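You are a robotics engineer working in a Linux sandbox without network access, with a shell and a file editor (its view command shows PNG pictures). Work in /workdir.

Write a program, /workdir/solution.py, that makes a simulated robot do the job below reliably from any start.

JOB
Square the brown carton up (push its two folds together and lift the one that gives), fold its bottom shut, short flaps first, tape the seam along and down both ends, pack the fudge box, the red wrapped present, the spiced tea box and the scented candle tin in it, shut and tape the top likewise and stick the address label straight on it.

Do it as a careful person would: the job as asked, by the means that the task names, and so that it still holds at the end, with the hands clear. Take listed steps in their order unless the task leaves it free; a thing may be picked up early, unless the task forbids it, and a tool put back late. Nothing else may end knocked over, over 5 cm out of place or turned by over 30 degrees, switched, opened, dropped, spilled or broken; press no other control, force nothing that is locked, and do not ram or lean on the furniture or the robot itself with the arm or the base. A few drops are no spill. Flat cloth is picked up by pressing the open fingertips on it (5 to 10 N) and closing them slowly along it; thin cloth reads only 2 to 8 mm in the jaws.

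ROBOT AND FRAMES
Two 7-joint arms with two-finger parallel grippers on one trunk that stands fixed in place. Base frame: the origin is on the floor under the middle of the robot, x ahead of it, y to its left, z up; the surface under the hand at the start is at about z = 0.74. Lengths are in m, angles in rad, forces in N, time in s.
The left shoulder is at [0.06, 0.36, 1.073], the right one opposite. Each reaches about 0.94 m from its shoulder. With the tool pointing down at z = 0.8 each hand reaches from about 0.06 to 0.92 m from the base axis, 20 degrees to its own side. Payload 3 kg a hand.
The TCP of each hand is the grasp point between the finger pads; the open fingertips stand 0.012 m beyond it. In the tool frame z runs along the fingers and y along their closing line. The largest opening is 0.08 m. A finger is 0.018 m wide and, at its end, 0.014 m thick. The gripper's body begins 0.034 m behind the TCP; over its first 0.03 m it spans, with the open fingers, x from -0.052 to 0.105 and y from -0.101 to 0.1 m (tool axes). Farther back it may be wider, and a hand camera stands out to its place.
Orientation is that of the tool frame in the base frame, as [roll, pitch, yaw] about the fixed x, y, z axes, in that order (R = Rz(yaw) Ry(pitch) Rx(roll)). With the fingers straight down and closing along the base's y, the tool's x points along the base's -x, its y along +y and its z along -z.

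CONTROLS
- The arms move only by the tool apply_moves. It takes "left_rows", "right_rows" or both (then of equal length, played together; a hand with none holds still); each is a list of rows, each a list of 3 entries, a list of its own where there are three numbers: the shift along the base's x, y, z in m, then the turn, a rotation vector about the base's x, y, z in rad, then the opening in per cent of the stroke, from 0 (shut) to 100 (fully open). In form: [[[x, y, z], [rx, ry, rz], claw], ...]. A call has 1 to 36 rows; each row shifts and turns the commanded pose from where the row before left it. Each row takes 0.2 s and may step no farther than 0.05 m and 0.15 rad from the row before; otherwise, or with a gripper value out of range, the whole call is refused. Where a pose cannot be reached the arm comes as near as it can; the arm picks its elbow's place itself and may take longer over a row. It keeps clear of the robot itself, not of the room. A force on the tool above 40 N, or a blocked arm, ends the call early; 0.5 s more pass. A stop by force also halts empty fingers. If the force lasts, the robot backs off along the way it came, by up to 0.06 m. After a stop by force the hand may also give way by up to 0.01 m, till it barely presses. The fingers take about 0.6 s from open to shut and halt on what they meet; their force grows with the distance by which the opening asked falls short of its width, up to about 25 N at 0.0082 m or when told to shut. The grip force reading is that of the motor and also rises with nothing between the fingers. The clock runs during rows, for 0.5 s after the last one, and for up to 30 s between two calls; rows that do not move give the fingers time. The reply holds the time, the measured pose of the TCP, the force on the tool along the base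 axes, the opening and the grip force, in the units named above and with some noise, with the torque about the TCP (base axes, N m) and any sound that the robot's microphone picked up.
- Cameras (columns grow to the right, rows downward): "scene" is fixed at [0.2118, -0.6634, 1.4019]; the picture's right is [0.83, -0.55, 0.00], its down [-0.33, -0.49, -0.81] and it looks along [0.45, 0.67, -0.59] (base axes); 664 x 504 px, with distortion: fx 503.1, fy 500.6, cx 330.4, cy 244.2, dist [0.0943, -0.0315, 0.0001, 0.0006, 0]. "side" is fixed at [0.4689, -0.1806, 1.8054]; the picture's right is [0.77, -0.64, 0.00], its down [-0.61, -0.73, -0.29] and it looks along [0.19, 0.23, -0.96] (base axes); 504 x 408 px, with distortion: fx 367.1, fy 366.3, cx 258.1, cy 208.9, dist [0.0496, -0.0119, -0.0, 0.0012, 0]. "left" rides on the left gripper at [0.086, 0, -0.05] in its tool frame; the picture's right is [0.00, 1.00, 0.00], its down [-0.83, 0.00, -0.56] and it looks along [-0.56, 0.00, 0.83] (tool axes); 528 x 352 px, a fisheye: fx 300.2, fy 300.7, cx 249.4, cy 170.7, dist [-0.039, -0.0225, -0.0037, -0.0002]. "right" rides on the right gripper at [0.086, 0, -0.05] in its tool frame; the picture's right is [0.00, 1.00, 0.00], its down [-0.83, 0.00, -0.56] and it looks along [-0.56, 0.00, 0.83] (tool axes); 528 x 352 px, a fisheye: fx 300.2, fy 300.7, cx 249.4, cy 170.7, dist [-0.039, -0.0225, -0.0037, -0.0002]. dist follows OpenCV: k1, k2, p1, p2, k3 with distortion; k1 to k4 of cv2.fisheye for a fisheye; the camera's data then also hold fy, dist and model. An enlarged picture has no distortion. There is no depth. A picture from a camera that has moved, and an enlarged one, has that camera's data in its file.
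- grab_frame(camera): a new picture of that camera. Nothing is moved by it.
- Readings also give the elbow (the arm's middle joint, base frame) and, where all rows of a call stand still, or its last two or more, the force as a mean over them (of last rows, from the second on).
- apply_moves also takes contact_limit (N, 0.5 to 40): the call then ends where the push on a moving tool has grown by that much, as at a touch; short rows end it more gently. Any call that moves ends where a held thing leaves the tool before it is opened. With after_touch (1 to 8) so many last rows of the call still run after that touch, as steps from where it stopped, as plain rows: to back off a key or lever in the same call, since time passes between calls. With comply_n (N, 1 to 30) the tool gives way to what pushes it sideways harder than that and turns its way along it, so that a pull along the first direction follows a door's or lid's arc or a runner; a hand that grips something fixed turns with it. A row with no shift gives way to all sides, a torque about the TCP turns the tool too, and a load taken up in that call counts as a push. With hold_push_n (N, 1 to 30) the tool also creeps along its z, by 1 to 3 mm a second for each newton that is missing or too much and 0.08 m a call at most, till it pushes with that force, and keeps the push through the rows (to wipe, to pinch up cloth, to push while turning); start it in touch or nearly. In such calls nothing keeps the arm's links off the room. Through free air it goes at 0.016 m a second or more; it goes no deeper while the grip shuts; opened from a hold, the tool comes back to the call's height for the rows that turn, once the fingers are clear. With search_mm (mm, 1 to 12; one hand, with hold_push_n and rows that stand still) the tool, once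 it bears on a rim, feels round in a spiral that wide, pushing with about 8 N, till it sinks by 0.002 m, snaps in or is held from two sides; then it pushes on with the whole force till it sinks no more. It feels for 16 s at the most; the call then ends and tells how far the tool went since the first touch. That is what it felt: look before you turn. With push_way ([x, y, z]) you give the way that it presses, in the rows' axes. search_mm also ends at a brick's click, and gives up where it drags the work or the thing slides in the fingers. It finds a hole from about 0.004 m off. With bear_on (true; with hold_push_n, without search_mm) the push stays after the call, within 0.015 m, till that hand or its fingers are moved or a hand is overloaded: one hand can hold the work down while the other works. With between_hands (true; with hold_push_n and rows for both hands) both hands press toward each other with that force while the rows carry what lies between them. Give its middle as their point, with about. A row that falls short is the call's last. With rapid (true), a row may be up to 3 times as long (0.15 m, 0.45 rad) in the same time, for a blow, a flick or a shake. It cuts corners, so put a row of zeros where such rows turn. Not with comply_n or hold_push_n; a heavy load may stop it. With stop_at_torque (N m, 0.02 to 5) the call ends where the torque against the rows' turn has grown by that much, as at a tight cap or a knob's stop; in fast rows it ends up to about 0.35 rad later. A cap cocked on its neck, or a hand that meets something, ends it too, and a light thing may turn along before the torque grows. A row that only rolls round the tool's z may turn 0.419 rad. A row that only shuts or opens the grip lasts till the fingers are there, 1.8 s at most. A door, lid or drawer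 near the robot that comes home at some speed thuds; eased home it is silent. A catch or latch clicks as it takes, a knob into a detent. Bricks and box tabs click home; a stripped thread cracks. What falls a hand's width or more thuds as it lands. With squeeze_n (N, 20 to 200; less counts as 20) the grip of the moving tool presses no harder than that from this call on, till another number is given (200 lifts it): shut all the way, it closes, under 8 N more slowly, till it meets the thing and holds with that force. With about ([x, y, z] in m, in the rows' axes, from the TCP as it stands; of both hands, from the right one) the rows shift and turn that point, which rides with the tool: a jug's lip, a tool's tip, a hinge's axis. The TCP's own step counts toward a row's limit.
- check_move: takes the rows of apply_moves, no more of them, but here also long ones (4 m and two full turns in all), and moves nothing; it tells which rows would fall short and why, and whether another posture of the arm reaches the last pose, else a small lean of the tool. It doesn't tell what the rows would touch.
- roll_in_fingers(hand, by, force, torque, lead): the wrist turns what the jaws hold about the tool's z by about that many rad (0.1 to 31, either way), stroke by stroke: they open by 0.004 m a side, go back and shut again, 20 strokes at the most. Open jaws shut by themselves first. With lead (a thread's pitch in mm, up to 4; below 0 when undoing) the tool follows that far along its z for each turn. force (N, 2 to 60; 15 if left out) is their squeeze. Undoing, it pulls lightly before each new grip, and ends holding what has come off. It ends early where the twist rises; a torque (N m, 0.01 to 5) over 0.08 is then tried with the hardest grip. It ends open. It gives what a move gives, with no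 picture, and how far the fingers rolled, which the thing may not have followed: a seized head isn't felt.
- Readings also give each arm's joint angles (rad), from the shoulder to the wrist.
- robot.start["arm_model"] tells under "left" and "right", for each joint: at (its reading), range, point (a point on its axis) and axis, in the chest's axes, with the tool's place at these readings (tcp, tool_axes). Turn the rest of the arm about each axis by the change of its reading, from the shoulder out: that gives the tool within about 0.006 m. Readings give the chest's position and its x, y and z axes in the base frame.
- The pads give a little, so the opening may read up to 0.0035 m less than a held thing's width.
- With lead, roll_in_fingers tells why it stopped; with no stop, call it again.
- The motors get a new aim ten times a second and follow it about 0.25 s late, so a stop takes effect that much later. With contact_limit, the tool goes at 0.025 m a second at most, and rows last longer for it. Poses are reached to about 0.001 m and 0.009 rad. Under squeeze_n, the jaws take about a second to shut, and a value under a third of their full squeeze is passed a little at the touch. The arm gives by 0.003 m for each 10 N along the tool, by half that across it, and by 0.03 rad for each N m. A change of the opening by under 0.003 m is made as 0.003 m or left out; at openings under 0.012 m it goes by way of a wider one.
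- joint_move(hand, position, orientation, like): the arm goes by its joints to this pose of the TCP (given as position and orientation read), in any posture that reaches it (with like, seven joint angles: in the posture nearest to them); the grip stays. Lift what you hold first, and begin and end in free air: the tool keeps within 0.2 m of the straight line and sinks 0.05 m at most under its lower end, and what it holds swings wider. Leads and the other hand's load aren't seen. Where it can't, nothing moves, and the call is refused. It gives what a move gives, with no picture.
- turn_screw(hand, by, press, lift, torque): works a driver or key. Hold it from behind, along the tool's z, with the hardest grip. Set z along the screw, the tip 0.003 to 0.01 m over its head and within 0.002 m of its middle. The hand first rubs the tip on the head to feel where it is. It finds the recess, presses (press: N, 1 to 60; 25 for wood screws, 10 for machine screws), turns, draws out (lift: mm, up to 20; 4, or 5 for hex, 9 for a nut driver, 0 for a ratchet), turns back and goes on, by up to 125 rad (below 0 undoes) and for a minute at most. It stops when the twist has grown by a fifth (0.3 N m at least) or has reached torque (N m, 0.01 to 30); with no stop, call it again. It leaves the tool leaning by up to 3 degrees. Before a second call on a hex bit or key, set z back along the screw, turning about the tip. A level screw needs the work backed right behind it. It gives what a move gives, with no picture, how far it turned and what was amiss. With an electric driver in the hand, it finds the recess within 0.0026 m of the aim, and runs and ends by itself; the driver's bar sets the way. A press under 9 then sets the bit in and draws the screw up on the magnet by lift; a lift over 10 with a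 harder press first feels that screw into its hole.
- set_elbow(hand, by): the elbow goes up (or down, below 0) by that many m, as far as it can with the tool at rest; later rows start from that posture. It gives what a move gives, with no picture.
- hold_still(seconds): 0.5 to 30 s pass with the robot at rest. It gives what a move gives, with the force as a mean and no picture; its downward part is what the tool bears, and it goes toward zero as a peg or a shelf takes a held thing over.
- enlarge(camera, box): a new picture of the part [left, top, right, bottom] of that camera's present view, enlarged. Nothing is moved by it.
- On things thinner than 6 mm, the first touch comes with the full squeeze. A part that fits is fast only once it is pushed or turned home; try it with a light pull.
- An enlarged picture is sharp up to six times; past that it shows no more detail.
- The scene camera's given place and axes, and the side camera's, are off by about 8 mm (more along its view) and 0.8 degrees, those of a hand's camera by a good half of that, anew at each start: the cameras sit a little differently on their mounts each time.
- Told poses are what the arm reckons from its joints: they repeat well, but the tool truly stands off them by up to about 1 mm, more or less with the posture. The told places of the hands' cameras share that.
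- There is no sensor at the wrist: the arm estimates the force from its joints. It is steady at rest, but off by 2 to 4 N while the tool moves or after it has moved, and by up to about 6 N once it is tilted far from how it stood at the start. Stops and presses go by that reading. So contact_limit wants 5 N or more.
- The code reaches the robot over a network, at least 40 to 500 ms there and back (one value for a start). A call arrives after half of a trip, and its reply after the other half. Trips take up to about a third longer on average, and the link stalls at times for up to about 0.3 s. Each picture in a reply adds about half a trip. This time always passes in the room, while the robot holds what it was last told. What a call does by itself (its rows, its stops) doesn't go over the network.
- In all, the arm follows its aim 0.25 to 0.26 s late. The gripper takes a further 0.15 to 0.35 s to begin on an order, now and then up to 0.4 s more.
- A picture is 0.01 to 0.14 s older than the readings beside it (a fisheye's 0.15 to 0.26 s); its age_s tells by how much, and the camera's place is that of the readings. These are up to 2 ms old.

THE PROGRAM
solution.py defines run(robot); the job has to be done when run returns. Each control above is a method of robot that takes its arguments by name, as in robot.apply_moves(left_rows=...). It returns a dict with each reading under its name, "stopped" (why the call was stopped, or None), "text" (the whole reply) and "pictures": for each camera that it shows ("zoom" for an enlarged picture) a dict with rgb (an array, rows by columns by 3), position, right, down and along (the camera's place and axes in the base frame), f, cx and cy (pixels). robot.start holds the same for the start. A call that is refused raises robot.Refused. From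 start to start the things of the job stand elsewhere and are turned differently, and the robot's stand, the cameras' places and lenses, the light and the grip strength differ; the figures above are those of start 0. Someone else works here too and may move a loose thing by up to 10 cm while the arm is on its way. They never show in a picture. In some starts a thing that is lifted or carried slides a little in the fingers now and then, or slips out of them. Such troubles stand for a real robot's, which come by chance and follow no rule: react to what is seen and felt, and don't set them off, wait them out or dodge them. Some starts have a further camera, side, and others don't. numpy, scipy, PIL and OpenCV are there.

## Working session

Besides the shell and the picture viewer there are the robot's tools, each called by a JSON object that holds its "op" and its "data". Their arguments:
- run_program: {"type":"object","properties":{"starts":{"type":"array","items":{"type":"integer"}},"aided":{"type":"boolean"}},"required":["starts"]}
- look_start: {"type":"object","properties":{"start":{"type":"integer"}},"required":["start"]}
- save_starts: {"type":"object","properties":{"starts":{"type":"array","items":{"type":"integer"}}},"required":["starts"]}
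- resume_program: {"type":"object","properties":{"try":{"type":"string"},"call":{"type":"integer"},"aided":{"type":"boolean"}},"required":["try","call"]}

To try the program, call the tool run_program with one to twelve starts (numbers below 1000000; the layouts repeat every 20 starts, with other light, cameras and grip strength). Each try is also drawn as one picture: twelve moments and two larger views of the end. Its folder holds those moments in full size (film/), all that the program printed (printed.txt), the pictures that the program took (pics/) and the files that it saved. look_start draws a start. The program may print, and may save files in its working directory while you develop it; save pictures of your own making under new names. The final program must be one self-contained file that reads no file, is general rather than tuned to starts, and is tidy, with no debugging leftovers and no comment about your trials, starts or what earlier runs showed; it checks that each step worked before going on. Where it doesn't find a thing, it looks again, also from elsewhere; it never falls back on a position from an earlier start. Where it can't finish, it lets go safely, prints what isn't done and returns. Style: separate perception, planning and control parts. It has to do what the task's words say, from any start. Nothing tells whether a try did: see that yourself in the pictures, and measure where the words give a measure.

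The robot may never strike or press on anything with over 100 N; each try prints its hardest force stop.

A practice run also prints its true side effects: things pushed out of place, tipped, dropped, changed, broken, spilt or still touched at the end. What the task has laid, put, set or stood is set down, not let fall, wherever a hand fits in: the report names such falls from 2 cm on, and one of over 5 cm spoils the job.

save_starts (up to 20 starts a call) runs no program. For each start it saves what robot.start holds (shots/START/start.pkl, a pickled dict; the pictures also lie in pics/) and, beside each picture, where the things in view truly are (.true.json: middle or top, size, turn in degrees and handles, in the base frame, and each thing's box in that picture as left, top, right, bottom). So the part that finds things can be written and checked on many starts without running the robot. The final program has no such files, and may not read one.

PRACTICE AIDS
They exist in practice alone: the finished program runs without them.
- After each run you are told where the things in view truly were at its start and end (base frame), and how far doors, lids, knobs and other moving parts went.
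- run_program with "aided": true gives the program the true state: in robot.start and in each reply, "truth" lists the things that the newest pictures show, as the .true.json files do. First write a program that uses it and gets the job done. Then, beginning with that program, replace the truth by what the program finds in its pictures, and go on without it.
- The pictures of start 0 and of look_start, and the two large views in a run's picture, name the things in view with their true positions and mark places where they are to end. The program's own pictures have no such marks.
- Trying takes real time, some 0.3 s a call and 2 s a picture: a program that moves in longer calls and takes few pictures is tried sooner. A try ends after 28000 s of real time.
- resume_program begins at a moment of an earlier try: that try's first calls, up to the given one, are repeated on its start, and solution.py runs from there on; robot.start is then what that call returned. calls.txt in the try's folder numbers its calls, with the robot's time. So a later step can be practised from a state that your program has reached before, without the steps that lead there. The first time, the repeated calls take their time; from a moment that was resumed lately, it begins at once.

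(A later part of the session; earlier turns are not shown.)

```bash
cd /workdir; cat src/10_base.py src/20_percept.py src/30_plan.py
```

```text
"""Sets up a flat carton, tapes its bottom, packs it, tapes its top and labels it.

Parts: geometry and dimensions, perception (pictures to poses), planning (poses to
hand paths), control (paths to robot calls) and the job, which checks every step.
Lengths are in metres and angles in degrees unless they are named otherwise.
"""
from collections import namedtuple

import cv2
import numpy as np
from scipy import ndimage
from scipy.optimize import least_squares
from scipy.spatial.transform import Rotation

# ======================================================================== geometry

X, Y, Z = np.eye(3)
HANDS = ('left', 'right')
SIDE = {'left': 1, 'right': -1}

Pose = namedtuple('Pose', 'p R grip', defaults=(None, None, None))


def unit(v):
    v = np.asarray(v, float)
    return v / np.linalg.norm(v)


def sin(deg):
    return np.sin(np.radians(deg))


def cos(deg):
    return np.cos(np.radians(deg))


def heading(deg):
    return np.array([cos(deg), sin(deg), 0.0])


def wrap(angle, period=360, about=0):
    return (angle - about + period / 2) % period - period / 2 + about


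def rot(axis, deg):
    return Rotation.from_rotvec(unit(axis) * np.radians(deg)).as_matrix()


def rotvec(R):
    return Rotation.from_matrix(R).as_rotvec()


def tool_axes(fingers, camera_side):
    """The tool frame with its z along `fingers` and its x towards `camera_side`."""
    z = unit(fingers)
    x = unit(camera_side - np.dot(camera_side, z) * z)
    return np.column_stack([x, np.cross(z, x), z])


def shifted(pose, by):
    return pose._replace(p=pose.p + by)


DOWN = tool_axes(-Z, -X)

# ====================================================================== dimensions

TABLE = 0.74
TIP = 0.012                                # fingertips beyond the TCP
STROKE = 0.08
CAMERA_AT = np.array([0.086, 0, -0.05])    # hand camera in the tool frame
CAMERA_TILT = 34.3

HALF_LONG, HALF_SHORT = 0.1118, 0.0768     # carton middle to the middle of its walls
WALL, FLAP, BOARD = 0.101, 0.075, 0.0035
SHORT_DROP = 0.004                         # the short flaps hinge lower than the long ones
RIM_ON_FLAPS = TABLE + FLAP + WALL + 0.0005
RIM_ON_BOTTOM = TABLE + WALL + 0.0015

GUN_HEIGHT = 0.769                         # mid-plane of the lying tape gun
GUN_GRIP = np.array([-0.041, -0.017, 0])   # in the gun's frame
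GUN_ROLLER = np.array([0.141, -0.050, 0])
HANDLE_WIDTH = 0.022

LABEL_SIZE = (0.114, 0.076)
LABEL_HEIGHT = 0.815
MAT_TOP = TABLE + 0.006

Item = namedtuple('Item', 'name length width height round')
FUDGE = Item('fudge box', 0.075, 0.044, 0.030, False)
PRESENT = Item('red wrapped present', 0.070, 0.046, 0.034, False)
TEA = Item('spiced tea box', 0.066, 0.046, 0.038, False)
CANDLE = Item('scented candle tin', 0.052, 0.052, 0.037, True)
ITEMS = (FUDGE, PRESENT, TEA, CANDLE)


class Place:
    """A point with a level heading: u points along the heading and v to its left."""

    def __init__(self, p, yaw):
        self.p, self.yaw = np.asarray(p, float), float(yaw)
        self.u, self.v = heading(yaw), heading(yaw + 90)

    def at(self, along=0.0, across=0.0, up=0.0):
        return self.p + along * self.u + across * self.v + up * Z

    def local(self, point):
        d = np.asarray(point) - self.p
        return np.stack([d @ self.u, d @ self.v, d @ Z], -1)


class Carton(Place):
    """A standing carton: p is the middle of its upper rim and u runs along the seam.

    The upper flaps are 'near', 'far' (short) and 'left', 'right' (long). A flap's angle
    is 0 upright, 90 shut and below 0 when it is spread outwards."""

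    def __init__(self, p, yaw, shear=0.0, flaps=None):
        super().__init__(p, yaw)
        self.shear, self.flaps = shear, flaps or {}

    def hinge(self, flap):
        """The middle of a flap's hinge and the level direction into the carton."""
        side, ahead = HALF_SHORT * heading(self.yaw + 90 + self.shear), heading(self.yaw + self.shear)
        return {'left': (self.p + side, -self.v),
                'right': (self.p - side, self.v),
                'near': (self.at(-HALF_LONG, 0, -SHORT_DROP), ahead),
                'far': (self.at(HALF_LONG, 0, -SHORT_DROP), -ahead)}[flap]

    def squared(self, share=1.0):
        """The same carton with that share of its shear taken out."""
        return Carton(self.p, self.yaw + 0.3 * share * self.shear, (1 - share) * self.shear, self.flaps)

# ====================================================================== perception

CLEAR_ROWS = 256    # below this row a hand camera sees its own fingers


class View:
    """A picture of a hand camera. `mount` is how that camera sits off its told place."""

    def __init__(self, hand, picture, mount=np.zeros(6), white=np.zeros(3)):
        self.hand, self.picture, self.rgb = hand, picture, np.asarray(picture['rgb'], np.uint8)
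        self.told_R = Rotation.from_matrix(np.column_stack([picture[k] for k in ('right', 'down', 'along')])).as_matrix()
        self.told_p = np.array(picture['position'], float)
        self.p, self.R = self.placed(mount)
        self.focal = np.array([picture['f'], picture['fy']])
        self.middle = np.array([picture['cx'], picture['cy']])
        self.log = np.log(cv2.GaussianBlur(self.rgb.astype(np.float32), (0, 0), 0.7) + 12) - np.float32(white)

    def placed(self, mount):
        return self.told_p + self.told_R @ mount[:3], self.told_R @ Rotation.from_rotvec(mount[3:]).as_matrix()

    def _bend(self, angle):
        k, square = self.picture['dist'], angle * angle
        return 1 + square * (k[0] + square * (k[1] + square * (k[2] + square * k[3])))

    def project(self, points):
        c = (points - self.p) @ self.R
        r = np.hypot(c[..., 0], c[..., 1]) + 1e-9
        angle = np.minimum(np.arctan2(r, c[..., 2]), 1.4)
        return self.middle + self.focal * c[..., :2] * (angle * self._bend(angle) / r)[..., None]

    def sights(self, pixels):
        """Unit rays in the camera's own axes."""
        flat = (pixels - self.middle) / self.focal
        angle = r = np.linalg.norm(flat, axis=-1, keepdims=True) + 1e-9
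        for _ in range(8):
            angle = r / self._bend(angle)
        return np.concatenate([flat * np.sin(angle) / r, np.cos(angle)], -1)

    def shows(self, pixels, rows=CLEAR_ROWS):
        x, y = pixels[..., 0], pixels[..., 1]
        return (x > 3) & (x < self.rgb.shape[1] - 4) & (y > 3) & (y < rows) & (np.hypot(x - 255, y - 171) < 285)

    def sample(self, image, pixels):
        grid = np.float32(pixels).reshape(-1, pixels.shape[-2] if pixels.ndim > 2 else 1, 2)
        values = cv2.remap(image, grid, None, cv2.INTER_LINEAR, borderMode=cv2.BORDER_REPLICATE)
        return values.reshape(pixels.shape[:-1] + image.shape[2:])


def keypoints(view):
    grey = cv2.createCLAHE(2.0, (4, 4)).apply(cv2.cvtColor(view.rgb, cv2.COLOR_RGB2GRAY))
    points, looks = cv2.SIFT_create(1500, contrastThreshold=0.02, enable_precise_upscale=True).detectAndCompute(grey, None)
    pixels = np.array([point.pt for point in points])
    keep = view.shows(pixels) & (np.array([point.size for point in points]) < 12)
    return view.sights(pixels[keep]), np.sqrt(looks[keep] / looks[keep].sum(1, keepdims=True))


def ray_miss(place_a, sights_a, place_b, sights_b):
    """By what angle the rays of two cameras miss each other."""
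    base = unit(place_b[0] - place_a[0])
    a, b = sights_a @ place_a[1].T, sights_b @ place_b[1].T
    across_a, across_b = np.cross(base, a), np.cross(base, b)
    return np.sum(across_a * b, -1) / np.sqrt(np.sum(across_a ** 2, -1) + np.sum(across_b ** 2, -1))


def find_mounts(views):
    """The cameras' offsets that make the rays to the same details meet in all pairs of views."""
    details, pairs = [keypoints(view) for view in views], []
    for j, (sights_j, looks_j) in enumerate(details):
        for i, (sights_i, looks_i) in enumerate(details[:j]):
            if np.linalg.norm(views[i].p - views[j].p) < 0.04:
                continue
            likeness = looks_i @ looks_j.T
            order = np.argsort(-likeness, axis=1)[:, :2]
            apart = np.sqrt(np.maximum(2 - 2 * np.take_along_axis(likeness, order, 1), 0))
            good = (apart[:, 0] < 0.75 * apart[:, 1]) & (likeness.argmax(0)[order[:, 0]] == np.arange(len(order)))
            a, b = sights_i[good], sights_j[order[good, 0]]
            close = np.abs(ray_miss((views[i].p, views[i].R), a, (views[j].p, views[j].R), b)) < 0.05
            pairs.append((i, a[close], j, b[close]))
    spread = np.tile([0.003] * 3 + [0.005] * 3, 2)

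    def mounts(x):
        return dict(zip(HANDS, (x * spread).reshape(2, 6)))

    def misfit(x, noise):
        places = [view.placed(mounts(x)[view.hand]) for view in views]
        miss = np.concatenate([ray_miss(places[i], a, places[j], b) for i, a, j, b in pairs]) / noise
        return np.concatenate([np.sign(miss) * np.sqrt(np.log1p(miss ** 2)), x])

    x = np.zeros(12)
    for noise in (0.01, 0.004, 0.0015):
        x = least_squares(misfit, x, args=(noise,), max_nfev=20).x
    find_mounts.info = [(views[i].hand[0] + views[j].hand[0], len(a)) for i, a, j, b in pairs], misfit(x, 0.0015)[:-12]
    return mounts(x)
# ======================================================================== planning

FLAT_PLACE = Place((0.57, -0.105, TABLE), 0)    # clear of the mat and the tape gun
BOTTOM_PLACE = Place((0.60, -0.09, TABLE), -14)  # where both arms reach all of the standing carton
TOP_PLACE = Place((0.582, -0.09, TABLE), -10.5)
TRAVEL_HEIGHT = 1.08


def look_pose(target, distance, bearing, tilt=26):
    """A hand whose camera sees `target` above the fingers, looking along `bearing`."""
    sight = sin(tilt) * heading(bearing) - cos(tilt) * Z
    R = rot(Z, bearing) @ rot(Y, 26 - tilt) @ DOWN
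    return Pose(np.asarray(target) - distance * sight - R @ CAMERA_AT, R, 100)


def carton_looks(middle, distance=0.41):
    return {hand: look_pose(middle, distance, -65 * SIDE[hand], 31) for hand in HANDS}


def survey_looks():
    """Views of the whole table from differently turned hands."""
    targets = {'left': (0.69, 0.22, TABLE + 0.04), 'right': (0.69, -0.36, TABLE + 0.04)}
    return [{hand: look_pose(targets[hand], distance, bearing - 10 * SIDE[hand], tilt) for hand in HANDS}
            for bearing, tilt, distance in ((0, 48, 0.40), (50, 26, 0.36), (10, 8, 0.36), (-20, 22, 0.42), (-55, 30, 0.35))]


def park_pose(hand):
    return Pose(np.array([0.5, -0.04 + 0.36 * SIDE[hand], TRAVEL_HEIGHT]), rot(Z, -45 * SIDE[hand]) @ DOWN)


def drag_poses(flat, lift=0.0):
    """Both hands' fingertips pressed on the flat carton, whose folds run along u."""
    return {hand: Pose(flat.at(0, 0.01 + 0.11 * SIDE[hand], 0.0192 + lift),
                       tool_axes(-Z, SIDE[hand] * flat.v), 70) for hand in HANDS}


# opening angle, rise of the left fold, squeeze, lean of the left and of the right hand
SQUARING = ((0, 0, .012, -10, 2), (1, 1, .012, -10, 2), (2, 2, .012, -10, 2), (4, 4, .012, -10, 2),
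            (8, 8, .012, -10, 2), (15, 12, .008, -5, 2), (25, 15, .003, 0, 5), (40, 16, 0, 10, 10),
            (60, 24, 0, 20, 20), (75, 30, 0, 35, 30), (90, 34, 0, 45, 35))
FOLD_HOLD = 0.012    # the folds are held this far from their middle, towards the bottom flaps


def fold_poses(flat, opened, rise, squeeze, left_lean, right_lean):
    """The fingers' sides against the two folds while the carton rocks on the crease between them."""
    crease = flat.at(-FOLD_HOLD, -0.035)
    fall = opened - rise
    contact = {'left': crease + (0.22 * cos(rise) + 0.001 - squeeze) * flat.v + (0.0055 + 0.22 * sin(rise)) * Z,
               'right': crease - (0.15 * cos(fall) - squeeze) * flat.v + (0.005 + 0.15 * sin(fall)) * Z}
    poses = {}
    for hand, lean, depth in (('left', left_lean, 0.006), ('right', right_lean, 0.0045)):
        R = rot(flat.u, -SIDE[hand] * lean) @ tool_axes(-Z, SIDE[hand] * flat.v)
        poses[hand] = Pose(contact[hand] - R @ [-0.009, 0, TIP - depth], R, 48)
    return poses


def upending(flat):
    """Hand poses that lift the opened carton and stand it on its top flaps, and its middle then."""
    held = fold_poses(flat, *SQUARING[-1])
    axis = flat.at(-FOLD_HOLD, -0.006, 0.129)
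    standing = TABLE + FLAP + WALL / 2 + FOLD_HOLD - axis[2]
    path = []
    for turn, rise in ((0, 0.045), (30, 0.055), (60, 0.05), (90, 0.035), (90, standing)):
        Q = rot(flat.v, turn)
        path.append({hand: Pose(axis + Q @ (pose.p - axis) + rise * Z - 0.008 * SIDE[hand] * flat.v, Q @ pose.R)
                     for hand, pose in held.items()})
    return path, axis


def flap_pinch(carton):
    return Pose(carton.hinge('left')[0] + 0.062 * Z, tool_axes(-Z, -carton.u), 45)


def flap_touch(carton, flap, angle, outside, lean, along=0.0, gap=0.0, grip=70, splay=0.0):
    """Fingers that lean outwards and touch a flap near its edge, from outside or from inside.

    `splay` leans the hand to its left as well, away from the other arm."""
    hinge, inward = carton.hinge(flap)
    side = 1 if outside else -1
    reach = sin(angle) * inward + cos(angle) * Z
    face = sin(angle) * Z - cos(angle) * inward
    shaft = cos(lean) * Z - sin(lean) * inward
    out = -cos(lean) * inward - sin(lean) * Z
    if side * (angle + lean) < 0:
        tip = hinge + FLAP * reach + side * (0.0108 + gap) * out - 0.018 * shaft
    else:
        tip = hinge + (FLAP - 0.018) * reach + side * (0.0108 + gap) * face
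    return Pose(tip + 0.004 * shaft + along * carton.u, rot(out, splay) @ tool_axes(-shaft, out), grip)


def angles_between(start, end, step=12):
    return np.linspace(start, end, int(abs(end - start) / step) + 2)


def flap_sweep(carton, flap, start, end, outside, lean, **options):
    return [flap_touch(carton, flap, a, outside, lean, **options) for a in angles_between(start, end)]


def short_flap_push(carton, flap, angle, gap=0.0):
    lean, splay = (np.interp(angle, [-10, 50], ends) for ends in ((4, 22), (10, 0)))
    return flap_touch(carton, flap, angle, True, lean, gap=gap, splay=splay)


def crease_press(carton, flap, angle):
    """Fingertips that press a short flap past shut, so that it springs back less."""
    hinge, inward = carton.hinge(flap)
    depth = 0.024
    corner = hinge + (depth + 0.002) / np.tan(np.radians(angle - 90)) * inward - depth * Z
    R = tool_axes(-cos(16) * Z + sin(16) * inward, -inward)
    return Pose(corner - R @ [0.009, 0, TIP], R, 70)


def short_flap_hold(carton):
    """The gripper's body lies across both short flaps, leaving room for the right flap."""
    return Pose(carton.at(0, 0.036, -0.040), tool_axes(-Z, carton.v), 0)


HOLD_AT = -0.082    # where along the seam the left hand holds the long flaps down


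def left_flap_push(carton, angle, gap=0.0):
    """Shut fingers behind the left flap, turned so that they can open across the seam afterwards."""
    hinge, inward = carton.hinge('left')
    lean = np.interp(angle, [-60, 20], [22, 0])
    reach = sin(angle) * inward + cos(angle) * Z
    face = sin(angle) * Z - cos(angle) * inward
    shaft = cos(lean) * Z - sin(lean) * inward
    out = -cos(lean) * inward - sin(lean) * Z
    if angle < -lean:
        tip = hinge + FLAP * reach + (0.016 + gap) * out - 0.016 * shaft
    else:
        tip = hinge + (FLAP - 0.018) * reach + 0.0058 * face + 0.010 * out
    return Pose(tip + 0.008 * shaft + HOLD_AT * carton.u, tool_axes(-shaft, -carton.u), 0)


def seam_hold(carton, lift, grip, lean=28):
    """A fingertip on each long flap, with the hand leaning out over the near end."""
    R = rot(carton.v, -lean) @ tool_axes(-Z, -carton.u)
    return Pose(carton.at(HOLD_AT - 0.009, 0, BOARD / 2 + lift) - R @ [0.009, 0, TIP], R, grip)


def top_hold(carton, along, across, lean, lift):
    """Fingertips on the shut flaps, with the hand leaning out of the tape gun's way."""
    shaft = cos(lean) * Z + sin(lean) * carton.v
    return Pose(carton.at(along, across, 0.002 + lift) + TIP * shaft, tool_axes(-shaft, carton.v), 60)


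# The gun is too nose-heavy for the pads alone, so the hand leans till the handle's end lies under it.
GUN_HOLD = rot(Y, -17.5) @ DOWN


def gun_grasp(gun):
    return Pose(gun.at(*GUN_GRIP), rot(Z, gun.yaw) @ GUN_HOLD, 55)


def gun_pose(carton, along, up, pitch, wind=0.0, across=0.0):
    """The hand that holds the gun's roller at a point of the seam's plane, nose down by `pitch`.

    The jaws give like a spring about their axis; `wind` turns the hand on, to press with that spring."""
    axes = rot(Z, carton.yaw) @ rot(Y, pitch) @ rot(X, 90)
    return Pose(carton.at(along, across, up) + axes @ (GUN_GRIP - GUN_ROLLER), rot(carton.v, wind) @ axes @ GUN_HOLD)


def gun_path(carton, marks, step):
    path = []
    for a, b in zip(np.array(marks[:-1]), np.array(marks[1:])):
        n = int(np.ceil(max(np.hypot(*(b - a)[:2]) / step, abs(b[2] - a[2]) / 4, abs(b[3] - a[3]) / 1.5, 1)))
        path += [gun_pose(carton, *(a + (b - a) * k / n)) for k in range(1, n + 1)]
    return path


# the roller's way as (along the seam, above the rim, pitch of the gun, wind)
TAPE_READY = (0.142, -0.040, 86, 0)
TAPE_START = [TAPE_READY, (0.122, -0.040, 86, 0), (0.122, -0.040, 86, 8)]
TAPE_UP = [TAPE_START[-1], (0.122, -0.015, 84, 8), (0.121, -0.002, 72, 3), (0.119, 0.007, 64, 1),
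           (0.113, 0.011, 62, 0), (0.075, 0.011, 62, 0)]
TAPE_ALONG = [TAPE_UP[-1], (-0.095, 0.011, 62, 0)]
TAPE_OVER = [TAPE_ALONG[-1], (-0.136, 0.011, 62, 0), (-0.136, 0.004, 45, 0), (-0.132, -0.003, 19, 0),
             (-0.121, -0.003, 19, 0)]
TAPE_DOWN = [TAPE_OVER[-1], (-0.119, -0.010, 19, 0), (-0.119, -0.060, 19, 0)]
TAPE_CUT = [TAPE_DOWN[-1], (-0.122, -0.060, 35, 0), (-0.1235, -0.060, 51, 0)]
TAPE_LEAVE = [TAPE_CUT[-1], (-0.145, -0.060, 58, 0), (-0.235, -0.050, 80, 0)]


def clamp_poses(carton, height, pitch, roll, gap):
    """Level hands whose fingertips face each other on the long walls, rolled about their common axis."""
    poses = {}
    for hand in HANDS:
        out = SIDE[hand] * carton.v
        R = rot(np.cross(out, Z), pitch) @ rot(carton.v, -roll) @ tool_axes(-out, Z)
        touch = np.array([*carton.p[:2], height]) + (HALF_SHORT + BOARD / 2 + gap) * out
        poses[hand] = Pose(touch + (0.004 + 0.005 * sin(pitch)) * out - 0.008 * R[:, 2], R, 80)
    return poses


# Where an item goes: the hand's place along and across the seam, its lean along the seam (to
# pass the short wall), its lean from the camera's side and how far off its middle the item is held.
Slot = namedtuple('Slot', 'along across lean tilt off_middle')
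SLOTS = {FUDGE: Slot(0.057, -0.004, 20, 9, 0), PRESENT: Slot(-0.057, -0.004, -20, 9, 0),
         TEA: Slot(0, -0.006, 0, 8, 0.018), CANDLE: Slot(0, 0.042, 0, 20, 0)}
GRASP_DEPTH = 0.001    # of the TCP below an item's top


def item_grasp(item, place):
    """`place` is the middle of the item's top; the camera looks along u."""
    slot = SLOTS[item]
    R = rot(place.v, slot.tilt) @ tool_axes(-Z, -place.u)
    return Pose(place.at(-slot.off_middle, 0, -GRASP_DEPTH), R, 100 * (item.width + 0.026) / STROKE)


def item_release(item, carton):
    slot = SLOTS[item]
    R = rot(carton.v, -slot.lean) @ rot(carton.u, slot.tilt) @ tool_axes(-Z, carton.v)
    hang = (item.height - GRASP_DEPTH) * cos(slot.lean) + item.width / 2 * abs(sin(slot.lean))
    height = max(TABLE + 0.009 + hang, 0.793 if slot.lean else 0)
    return Pose(np.array([*carton.at(slot.along, slot.across)[:2], height]), R)


LABEL_BITE = 0.010    # how far in from its end the label is pinched


def label_hand(place, along, up, pitch, grip=None):
    """Fingertips at a point over the label's middle line, closing across the label's face."""
    fingers = cos(pitch) * place.u - sin(pitch) * Z
    return Pose(place.at(along, 0, up) - TIP * fingers, tool_axes(fingers, place.v), grip)


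def label_press(place, along, lift, lean, grip):
    shaft = cos(lean) * Z + sin(lean) * place.u
    return Pose(place.at(along, 0, lift + 0.009 * abs(sin(lean))) + TIP * shaft,
                tool_axes(-shaft, place.u if lean > 0 else -place.u), grip)


def label_place(carton):
    return Place(carton.at(0, 0.035, BOARD / 2), carton.yaw)
```

```bash
cd /workdir; cat src/40_control.py src/50_job.py
```

```text
# ========================================================================= control


class Trouble(Exception):
    """A step did not work."""


def swing_and_twist(hand, R):
    """Splits a hand's orientation into its lean and its turn, within the wrist's range."""
    axis = np.cross(-Z, R[:, 2])
    lean = np.arctan2(np.linalg.norm(axis), -R[2, 2])
    swing = axis * lean / max(np.linalg.norm(axis), 1e-9)
    x = Rotation.from_rotvec(-swing).apply(R[:, 0])
    return swing, wrap(np.degrees(np.arctan2(-x[1], -x[0])), about=-70 * SIDE[hand])


class Arms:
    """Plays paths of absolute hand poses and keeps the newest readings."""

    def __init__(self, robot):
        self.robot = robot
        self.reading = dict(robot.start)
        self.aim = {hand: self.measured(hand)._replace(grip=min(100, 100 * self.opening(hand) / STROKE))
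                    for hand in HANDS}
        self.heard = ''

    def measured(self, hand):
        R = Rotation.from_euler('xyz', self.reading[hand + '_orientation']).as_matrix()
        return Pose(np.array(self.reading[hand + '_position'], float), R)

    def opening(self, hand):
        return self.reading[hand + '_opening']

    def force(self, hand):
        return np.array(self.reading[hand + '_force'], float)

    def adopt_measured(self, hand):
        self.aim[hand] = self.measured(hand)._replace(grip=self.aim[hand].grip)

    def move(self, left=None, right=None, step=0.04, turn=0.13, wait=0, may_stop=False, **options):
        """Takes a pose or a list of poses for each hand; parts of a pose that are None stay as they are.

        Returns whether the whole path was played; raises Trouble if not, unless `may_stop`."""
        paths = {hand: [path] if isinstance(path, Pose) else list(path)
                 for hand, path in zip(HANDS, (left, right)) if path is not None}
        rows, ends = self._rows(paths, step, turn, wait)
        fell_short = False
        for first in range(0, len(next(iter(rows.values()))), 36):
            batch = {hand + '_rows': rows[hand][first:first + 36] for hand in rows}
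            reply = self.robot.apply_moves(**batch, **options)
            self.reading.update(reply)
            self.heard += ''.join(line for line in reply['text'].splitlines() if 'heard' in line)
            if reply['stopped']:
                for hand in rows:
                    self.aim[hand] = self.measured(hand)._replace(grip=batch[hand + '_rows'][-1][2])
                if may_stop:
                    return False
                raise Trouble('a move was stopped: %s' % reply['stopped'])
            fell_short |= 'out of reach' in reply['text']
        self.aim.update(ends)
        if fell_short:
            missed = max(np.linalg.norm(self.measured(hand).p - ends[hand].p) for hand in ends)
            for hand in ends:
                self.adopt_measured(hand)
            if missed > 0.012:
                raise Trouble('a pose was out of reach')
        return True

    def _rows(self, paths, step, turn, wait):
        rows = {hand: [] for hand in paths}
        at = {hand: self.aim[hand] for hand in paths}
        for i in range(max(map(len, paths.values()))):
            legs = {}
            for hand, path in paths.items():
                goal = Pose(*(old if new is None else new for old, new in zip(at[hand], path[min(i, len(path) - 1)])))
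                legs[hand] = goal.p - at[hand].p, rotvec(goal.R @ at[hand].R.T), float(goal.grip)
                at[hand] = goal
            n = max(1, *(int(np.ceil(max(np.linalg.norm(shift) / step, np.linalg.norm(spin) / turn) - 1e-6))
                         for shift, spin, _ in legs.values()))
            for hand, (shift, spin, grip) in legs.items():
                rows[hand] += [[(shift / n).tolist(), (spin / n).tolist(), grip]] * n
        for hand in paths:
            rows[hand] += [[[0, 0, 0], [0, 0, 0], float(at[hand].grip)]] * wait
        return rows, at

    def move_both(self, path, **options):
        """Plays a list of {hand: pose}."""
        return self.move(**{hand: [poses[hand] for poses in path] for hand in HANDS}, **options)

    def shift(self, by, hands=HANDS, **options):
        return self.move(**{hand: shifted(self.aim[hand], by) for hand in hands}, **options)

    def grip(self, hand, opening, **options):
        self.move(**{hand: Pose(grip=opening)}, wait=2, **options)

    def bear_down(self, hand, force, rows=8):
        """Presses down with `force`, which lasts till that hand is moved."""
        self.move(**{hand: Pose()}, wait=rows, hold_push_n=force, bear_on=True, push_way=[0, 0, -1])
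        self.adopt_measured(hand)

    def travel(self, left=None, right=None, height=TRAVEL_HEIGHT, wait=0, **options):
        """Through free air: up to `height`, across with the wrist turning its feasible way, and down."""
        goals = {hand: goal for hand, goal in zip(HANDS, (left, right)) if goal is not None}
        paths = {}
        for hand, goal in goals.items():
            start = self.aim[hand]
            a, b = (np.array([*pose.p[:2], max(pose.p[2], height)]) for pose in (start, goal))
            (swing_a, twist_a), (swing_b, twist_b) = (swing_and_twist(hand, pose.R) for pose in (start, goal))
            paths[hand] = [Pose(a)]
            for t in (0.25, 0.5, 0.75, 1):
                lean = Rotation.from_rotvec(swing_a + t * (swing_b - swing_a)).as_matrix()
                paths[hand].append(Pose(a + t * (b - a), lean @ rot(Z, twist_a + t * (twist_b - twist_a)) @ DOWN,
                                        goal.grip))
            paths[hand].append(goal)
        self.move(**paths, step=0.048, turn=0.145, wait=wait, **options)
        self.true_up(*goals)

    def true_up(self, *hands):
        """In free air: takes out what presses and stops have left between the aim and the real pose."""
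        goals = {}
        for hand in hands:
            aim, real = self.aim[hand], self.measured(hand)
            if np.linalg.norm(aim.p - real.p) > 0.0018 or np.linalg.norm(rotvec(aim.R @ real.R.T)) > 0.016:
                goals[hand] = aim
                self.adopt_measured(hand)
        if goals:
            self.move(**goals)

    def unwind(self, *hands):
        """In free air: undoes the twist that builds up between an arm's first and third joint."""
        for hand in hands:
            joints = list(self.reading[hand + '_joint angles'])
            if abs(joints[2]) > 0.7:
                joints[:3] = wrap(joints[0] + joints[2], 2 * np.pi), 0.0, 0.0
                try:
                    self.reading.update(self.robot.joint_move(hand=hand, position=self.reading[hand + '_position'],
                                                              orientation=self.reading[hand + '_orientation'], like=joints))
                except self.robot.Refused:
                    pass

    def picture(self, hand):
        return self.robot.grab_frame(camera=hand)['pictures'][hand]

# ============================================================================= job

GENTLE, FIRM = 20, 200    # squeeze of the jaws in N


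class Job:
    def __init__(self, robot):
        self.arms = Arms(robot)
        self.eyes = Eyes(self.arms)
        self.carton = None

    def look(self, **poses):
        self.arms.travel(**poses, wait=1)
        return [self.eyes.view(hand) for hand, pose in poses.items() if pose.grip]

    # ------------------------------------------------------------------ setting up

    def find_flat(self, near):
        views = self.look(**carton_looks(near.p, 0.48))
        return self.eyes.flat_carton(views, near)

    def lay_out(self):
        self.eyes.calibrate([view for poses in survey_looks() for view in self.look(**poses)])
        flat = self.find_flat(Place((0.65, -0.14, TABLE), 0))
        arms = self.arms
        arms.travel(**drag_poses(flat, 0.02), height=0.9)
        arms.move(**drag_poses(flat, 0.006), step=0.008)
        arms.move(**drag_poses(flat), step=0.002, wait=1)
        way = [Place(flat.p + t * (FLAT_PLACE.p - flat.p), flat.yaw + t * (FLAT_PLACE.yaw - flat.yaw))
               for t in np.linspace(0.2, 1, 5)]
        arms.move_both([drag_poses(place) for place in way], step=0.012, turn=0.06)
        self.flat = self.find_flat(FLAT_PLACE)

    def square_up(self):
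        arms, flat = self.arms, self.flat
        ready = fold_poses(flat, 0, 0, -0.006, *SQUARING[0][3:])
        arms.travel(**{hand: shifted(pose, 0.02 * Z) for hand, pose in ready.items()}, height=0.9)
        arms.move(**{hand: shifted(pose, 0.004 * Z) for hand, pose in ready.items()}, step=0.008)
        arms.move(**ready, step=0.001)
        for stages in (SQUARING[:1], SQUARING[1:3], SQUARING[3:5], SQUARING[5:]):
            arms.move_both([fold_poses(flat, *stage) for stage in stages], step=0.006, turn=0.06)
        path, middle = upending(flat)
        arms.move_both(path, step=0.01, turn=0.06)
        squeezed, loose = ({hand: shifted(pose, -inward * SIDE[hand] * flat.v) for hand, pose in path[-1].items()}
                           for inward in (0.040, -0.018))
        arms.move(**squeezed, step=0.005)
        arms.robot.hold_still(seconds=14)
        arms.move(**loose, step=0.008)
        arms.shift(0.24 * Z)
        self.carton = Carton((*middle[:2], RIM_ON_FLAPS), flat.yaw + 56)

    def find_carton(self, state):
        views = self.look(**carton_looks(self.carton.p))
        self.arms.unwind(*HANDS)
        self.carton = self.eyes.carton(views, self.carton, state)
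        return self.carton

    def bring_to_work_place(self):
        arms, carton = self.arms, self.find_carton('open')
        goal = Carton((*BOTTOM_PLACE.p[:2], carton.p[2]), BOTTOM_PLACE.yaw)
        take, put = flap_pinch(carton), flap_pinch(goal)._replace(grip=None)
        arms.travel(left=shifted(take, 0.04 * Z), right=park_pose('right'))
        arms.move(left=take, step=0.015)
        arms.grip('left', 0, squeeze_n=GENTLE)
        arms.move(left=[shifted(take._replace(grip=None), 0.02 * Z), shifted(put, 0.02 * Z), put], step=0.015, turn=0.08)
        arms.grip('left', 45)
        self.carton = goal

    # ----------------------------------------------------------------------- flaps

    def spread(self, flaps):
        """`flaps` gives each hand one of two opposite flaps, so that their pushes cancel."""
        arms, carton = self.arms, self.carton.squared(0.5)
        inside = {hand: flap_touch(carton, flap, 0, False, 18, gap=0.008) for hand, flap in flaps.items()}
        arms.travel(**{hand: shifted(pose, 0.04 * Z) for hand, pose in inside.items()})
        arms.move(**{hand: [inside[hand]] + flap_sweep(carton, flap, 0, -130, False, 18)
                     + flap_sweep(carton, flap, -118, -50, False, 18, gap=0.003) for hand, flap in flaps.items()})

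    def fold_short_flaps(self, start):
        arms, carton = self.arms, self.carton.squared()
        flaps = {'left': 'near', 'right': 'far'}
        behind = {hand: short_flap_push(carton, flap, start, gap=0.012) for hand, flap in flaps.items()}
        arms.travel(**{hand: shifted(pose, 0.05 * Z) for hand, pose in behind.items()})
        arms.move(**{hand: [behind[hand]] + [short_flap_push(carton, flap, a) for a in angles_between(start, 70)]
                     + [crease_press(carton, flap, 125)] for hand, flap in flaps.items()}, step=0.015, wait=1)
        arms.move(**{hand: short_flap_push(carton, flap, 40) for hand, flap in flaps.items()}, step=0.02)

    def fold_long_flaps(self):
        """Ends with the left hand holding both flaps down."""
        arms, carton = self.arms, self.carton
        hold = short_flap_hold(carton)
        push = dict(outside=True, lean=35, along=0.075, grip=0)
        behind = flap_touch(carton, 'right', -88, gap=0.015, **push)
        arms.travel(left=shifted(hold, 0.09 * Z), right=shifted(behind, 0.08 * Z))
        arms.move(left=hold, right=behind, step=0.012)
        arms.move(right=flap_sweep(carton, 'right', -88, 50, **push))
        arms.move(left=shifted(hold, 0.10 * Z + 0.015 * carton.v), step=0.02)
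        shut = shifted(flap_touch(carton, 'right', 90, **push), -0.003 * Z)
        behind = left_flap_push(carton, -88, gap=0.015)
        arms.move(left=shifted(behind, 0.10 * Z))
        arms.move(left=behind, right=flap_sweep(carton, 'right', 60, 82, **push), step=0.02)
        arms.move(right=shut, step=0.003)
        arms.move(left=[left_flap_push(carton, a) for a in angles_between(-88, 88)] + [seam_hold(carton, 0.0005, 0)])
        arms.grip('left', 90)
        arms.move(left=seam_hold(carton, -0.003, 90), step=0.005)
        arms.shift(0.06 * Z - 0.03 * carton.v, ['right'])
        arms.bear_down('left', 16)

    # ------------------------------------------------------------------------ tape

    def take_gun(self):
        arms = self.arms
        views = self.look(right=look_pose((0.62, -0.42, GUN_HEIGHT), 0.34, 0, 20))
        self.gun = self.eyes.gun(views)
        grasp = gun_grasp(self.gun)
        arms.travel(right=shifted(grasp, 0.04 * Z), height=0.9)
        arms.move(right=grasp, step=0.01)
        arms.grip('right', 0, squeeze_n=FIRM)
        arms.shift(0.2 * Z, ['right'], step=0.02)

    def put_gun_back(self):
        arms, grasp = self.arms, gun_grasp(self.gun)._replace(grip=None)
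        arms.travel(right=shifted(grasp, 0.025 * Z), height=self.carton.p[2] + 0.22)
        arms.move(right=shifted(grasp, 0.001 * Z), step=0.005)
        arms.grip('right', 60)

    def hold_top(self, along, across, lean, force):
        arms = self.arms
        arms.move(left=[shifted(arms.aim['left'], 0.025 * Z), top_hold(self.carton, along, across, lean, 0.03)])
        arms.true_up('left')
        arms.move(left=top_hold(self.carton, along, across, lean, 0.004), step=0.012)
        arms.bear_down('left', force, rows=10)

    def tape(self):
        arms, carton = self.arms, self.carton
        arms.move(right=[gun_pose(carton, 0.17, 0.03, 86, across=-0.12), gun_pose(carton, 0.155, -0.03, 86)])
        arms.move(right=gun_pose(carton, *TAPE_READY), step=0.01)
        arms.true_up('right')
        arms.move(right=gun_path(carton, TAPE_START, 0.003), wait=2)
        arms.move(right=gun_path(carton, TAPE_UP, 0.005), wait=2)
        self.hold_top(0, 0.058, 40, 16)
        arms.move(right=gun_path(carton, TAPE_ALONG, 0.008), wait=2)
        self.hold_top(0.065, 0.005, 26, 20)
        arms.move(right=gun_path(carton, TAPE_OVER, 0.004), wait=2)
        for pose in gun_path(carton, TAPE_DOWN, 0.005): arms.move(right=pose)
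        arms.move(right=gun_path(carton, TAPE_CUT, 0.005), wait=2)
        arms.move(right=gun_path(carton, TAPE_LEAVE, 0.008))
        arms.travel(left=park_pose('left'))

    def shut_and_tape(self, short_flaps_at):
        self.fold_short_flaps(short_flaps_at)
        self.carton = self.find_carton('folding').squared()
        self.fold_long_flaps()
        self.carton = self.eyes.carton(self.look(right=look_pose(self.carton.at(0.02, 0, -0.04), 0.38, 112, 42)), self.carton, 'held')
        self.take_gun()
        self.tape()
        self.put_gun_back()
        self.look(left=look_pose(self.carton.at(-0.11, 0, -0.03), 0.27, -50, 55),
                  right=look_pose(self.carton.at(0.11, 0, -0.03), 0.27, 115, 50))
        self.find_carton('shut')

    def close_bottom(self):
        self.find_carton('open')
        self.spread({'left': 'left', 'right': 'right'})
        self.find_carton('open')
        self.shut_and_tape(0)

    def turn_over(self):
        arms, carton = self.arms, self.carton
        low, air, high, squeeze = 0.8265, 0.94, 0.8355, -0.004
        arms.travel(**clamp_poses(carton, low + 0.13, 12, 0, 0.04))
        arms.move(**clamp_poses(carton, low, 12, 0, 0.015))
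        arms.move(**clamp_poses(carton, low, 12, 0, squeeze), step=0.005, wait=2)
        arms.move_both([clamp_poses(carton, low + 0.02, 12, 0, squeeze), clamp_poses(carton, air, 0, 0, squeeze)],
                       step=0.02, turn=0.08)
        carton = Carton((*TOP_PLACE.p[:2], carton.p[2]), TOP_PLACE.yaw)
        arms.move_both([clamp_poses(carton, air, 0, roll, squeeze) for roll in (0, 60, 120, 180)])
        arms.move(**clamp_poses(carton, high + 0.02, 14, 180, squeeze), step=0.02, turn=0.08)
        arms.move(**clamp_poses(carton, high, 14, 180, squeeze), step=0.004)
        arms.move(**clamp_poses(carton, high, 14, 180, 0.015), step=0.008)
        arms.move(**clamp_poses(carton, high + 0.15, 14, 180, 0.04))
        self.carton = Carton((*carton.p[:2], RIM_ON_BOTTOM), carton.yaw)

    # --------------------------------------------------------------------- packing

    def open_top(self):
        self.find_carton('open')
        self.spread({'left': 'left', 'right': 'right'})
        self.spread({'left': 'near', 'right': 'far'})
        self.find_carton('spread')

    def pack(self, item):
        arms = self.arms
        views = self.look(left=look_pose((0.58, 0.25, MAT_TOP + 0.03), 0.33, 0), right=park_pose('right'))
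        place = self.eyes.item(views[:1], item)
        arms.travel(left=shifted(item_grasp(item, place), 0.07 * Z), height=0.9, wait=1)
        place = self.eyes.item([self.eyes.view('left')], item, place)
        grasp = item_grasp(item, place)
        arms.move(left=[shifted(grasp, 0.03 * Z), grasp], step=0.012)
        arms.grip('left', 0, squeeze_n=GENTLE)
        release = item_release(item, self.carton)
        above = shifted(release, 0.13 * Z)
        arms.shift(0.04 * Z, ['left'], step=0.015)
        arms.travel(left=above, height=above.p[2], wait=1)
        self.eyes.view('left')
        arms.move(left=shifted(release, 0.06 * Z), step=0.025)
        arms.move(left=release, step=0.008)
        arms.grip('left', 100 * (item.width + 0.008) / STROKE)
        arms.move(left=[shifted(release, 0.02 * Z), above], step=0.02, wait=1)
        self.eyes.view('left')

    def close_top(self):
        self.find_carton('spread')
        self.shut_and_tape(-75)

    # ----------------------------------------------------------------------- label

    def stick_label(self):
        arms = self.arms
        views = self.look(left=look_pose((0.75, 0.21, LABEL_HEIGHT), 0.22, 0), right=park_pose('right'))
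        label = self.eyes.label(views[:1])
        end = -LABEL_SIZE[0] / 2
        arms.travel(left=label_hand(label, end - 0.03, 0.02, 35, 40), height=0.95, wait=1)
        self.eyes.view('left')
        arms.move(left=[label_hand(label, end - 0.02, 0, 35), label_hand(label, end + LABEL_BITE, 0, 35)], step=0.01)
        arms.grip('left', 0, squeeze_n=FIRM)
        arms.move(left=[label_hand(label, end + 0.004, 0.015, 35), label_hand(label, end - 0.02, 0.05, 35)], step=0.006)
        place = label_place(self.carton)
        arms.travel(left=label_hand(place, -0.025, 0.11, 35), height=0.96, wait=1)
        self.eyes.view('left')
        arms.move(left=[label_hand(place, *mark) for mark in
                        ((-0.021, 0.08, 35), (-0.029, 0.06, 35), (-0.042, 0.035, 40), (-0.044, 0.022, 42))], step=0.005)
        arms.travel(right=shifted(label_press(place, 0.04, 0.06, 22, 0), 0.03 * place.u), height=1.0)
        arms.move(right=[label_press(place, 0.04, 0.01, 22, 0), label_press(place, 0.04, -0.0035, 22, 0)], step=0.008)
        arms.grip('left', 12)
        arms.move(left=[label_hand(place, -0.058, 0.020, 42), label_hand(place, -0.07, 0.022, 42)], step=0.003)
        arms.move(left=[label_hand(place, -0.10, 0.05, 42), shifted(label_hand(place, -0.10, 0.08, 42), 0.15 * place.v)])
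        arms.shift(0.03 * Z, ['right'])
        arms.travel(left=park_pose('left'), right=park_pose('right'), height=0.95)
        path = []
        for along in np.linspace(0.046, -0.046, 5):
            path += [label_press(place, along, lift, 0, 45) for lift in (0.008, -0.003, -0.003, 0.008)]
        arms.travel(left=path[0], height=0.95)
        arms.move(left=path, step=0.008)
        self.find_carton('shut')

    def steps(self):
        return [('lay the carton out', self.lay_out), ('square the carton up', self.square_up),
                ('carry', self.bring_to_work_place),
                ('shut and tape the bottom', self.close_bottom), ('turn the carton over', self.turn_over),
                ('open the top', self.open_top),
                *(('pack the ' + item.name, lambda item=item: self.pack(item)) for item in ITEMS),
                ('shut and tape the top', self.close_top), ('stick the label on', self.stick_label)]
```

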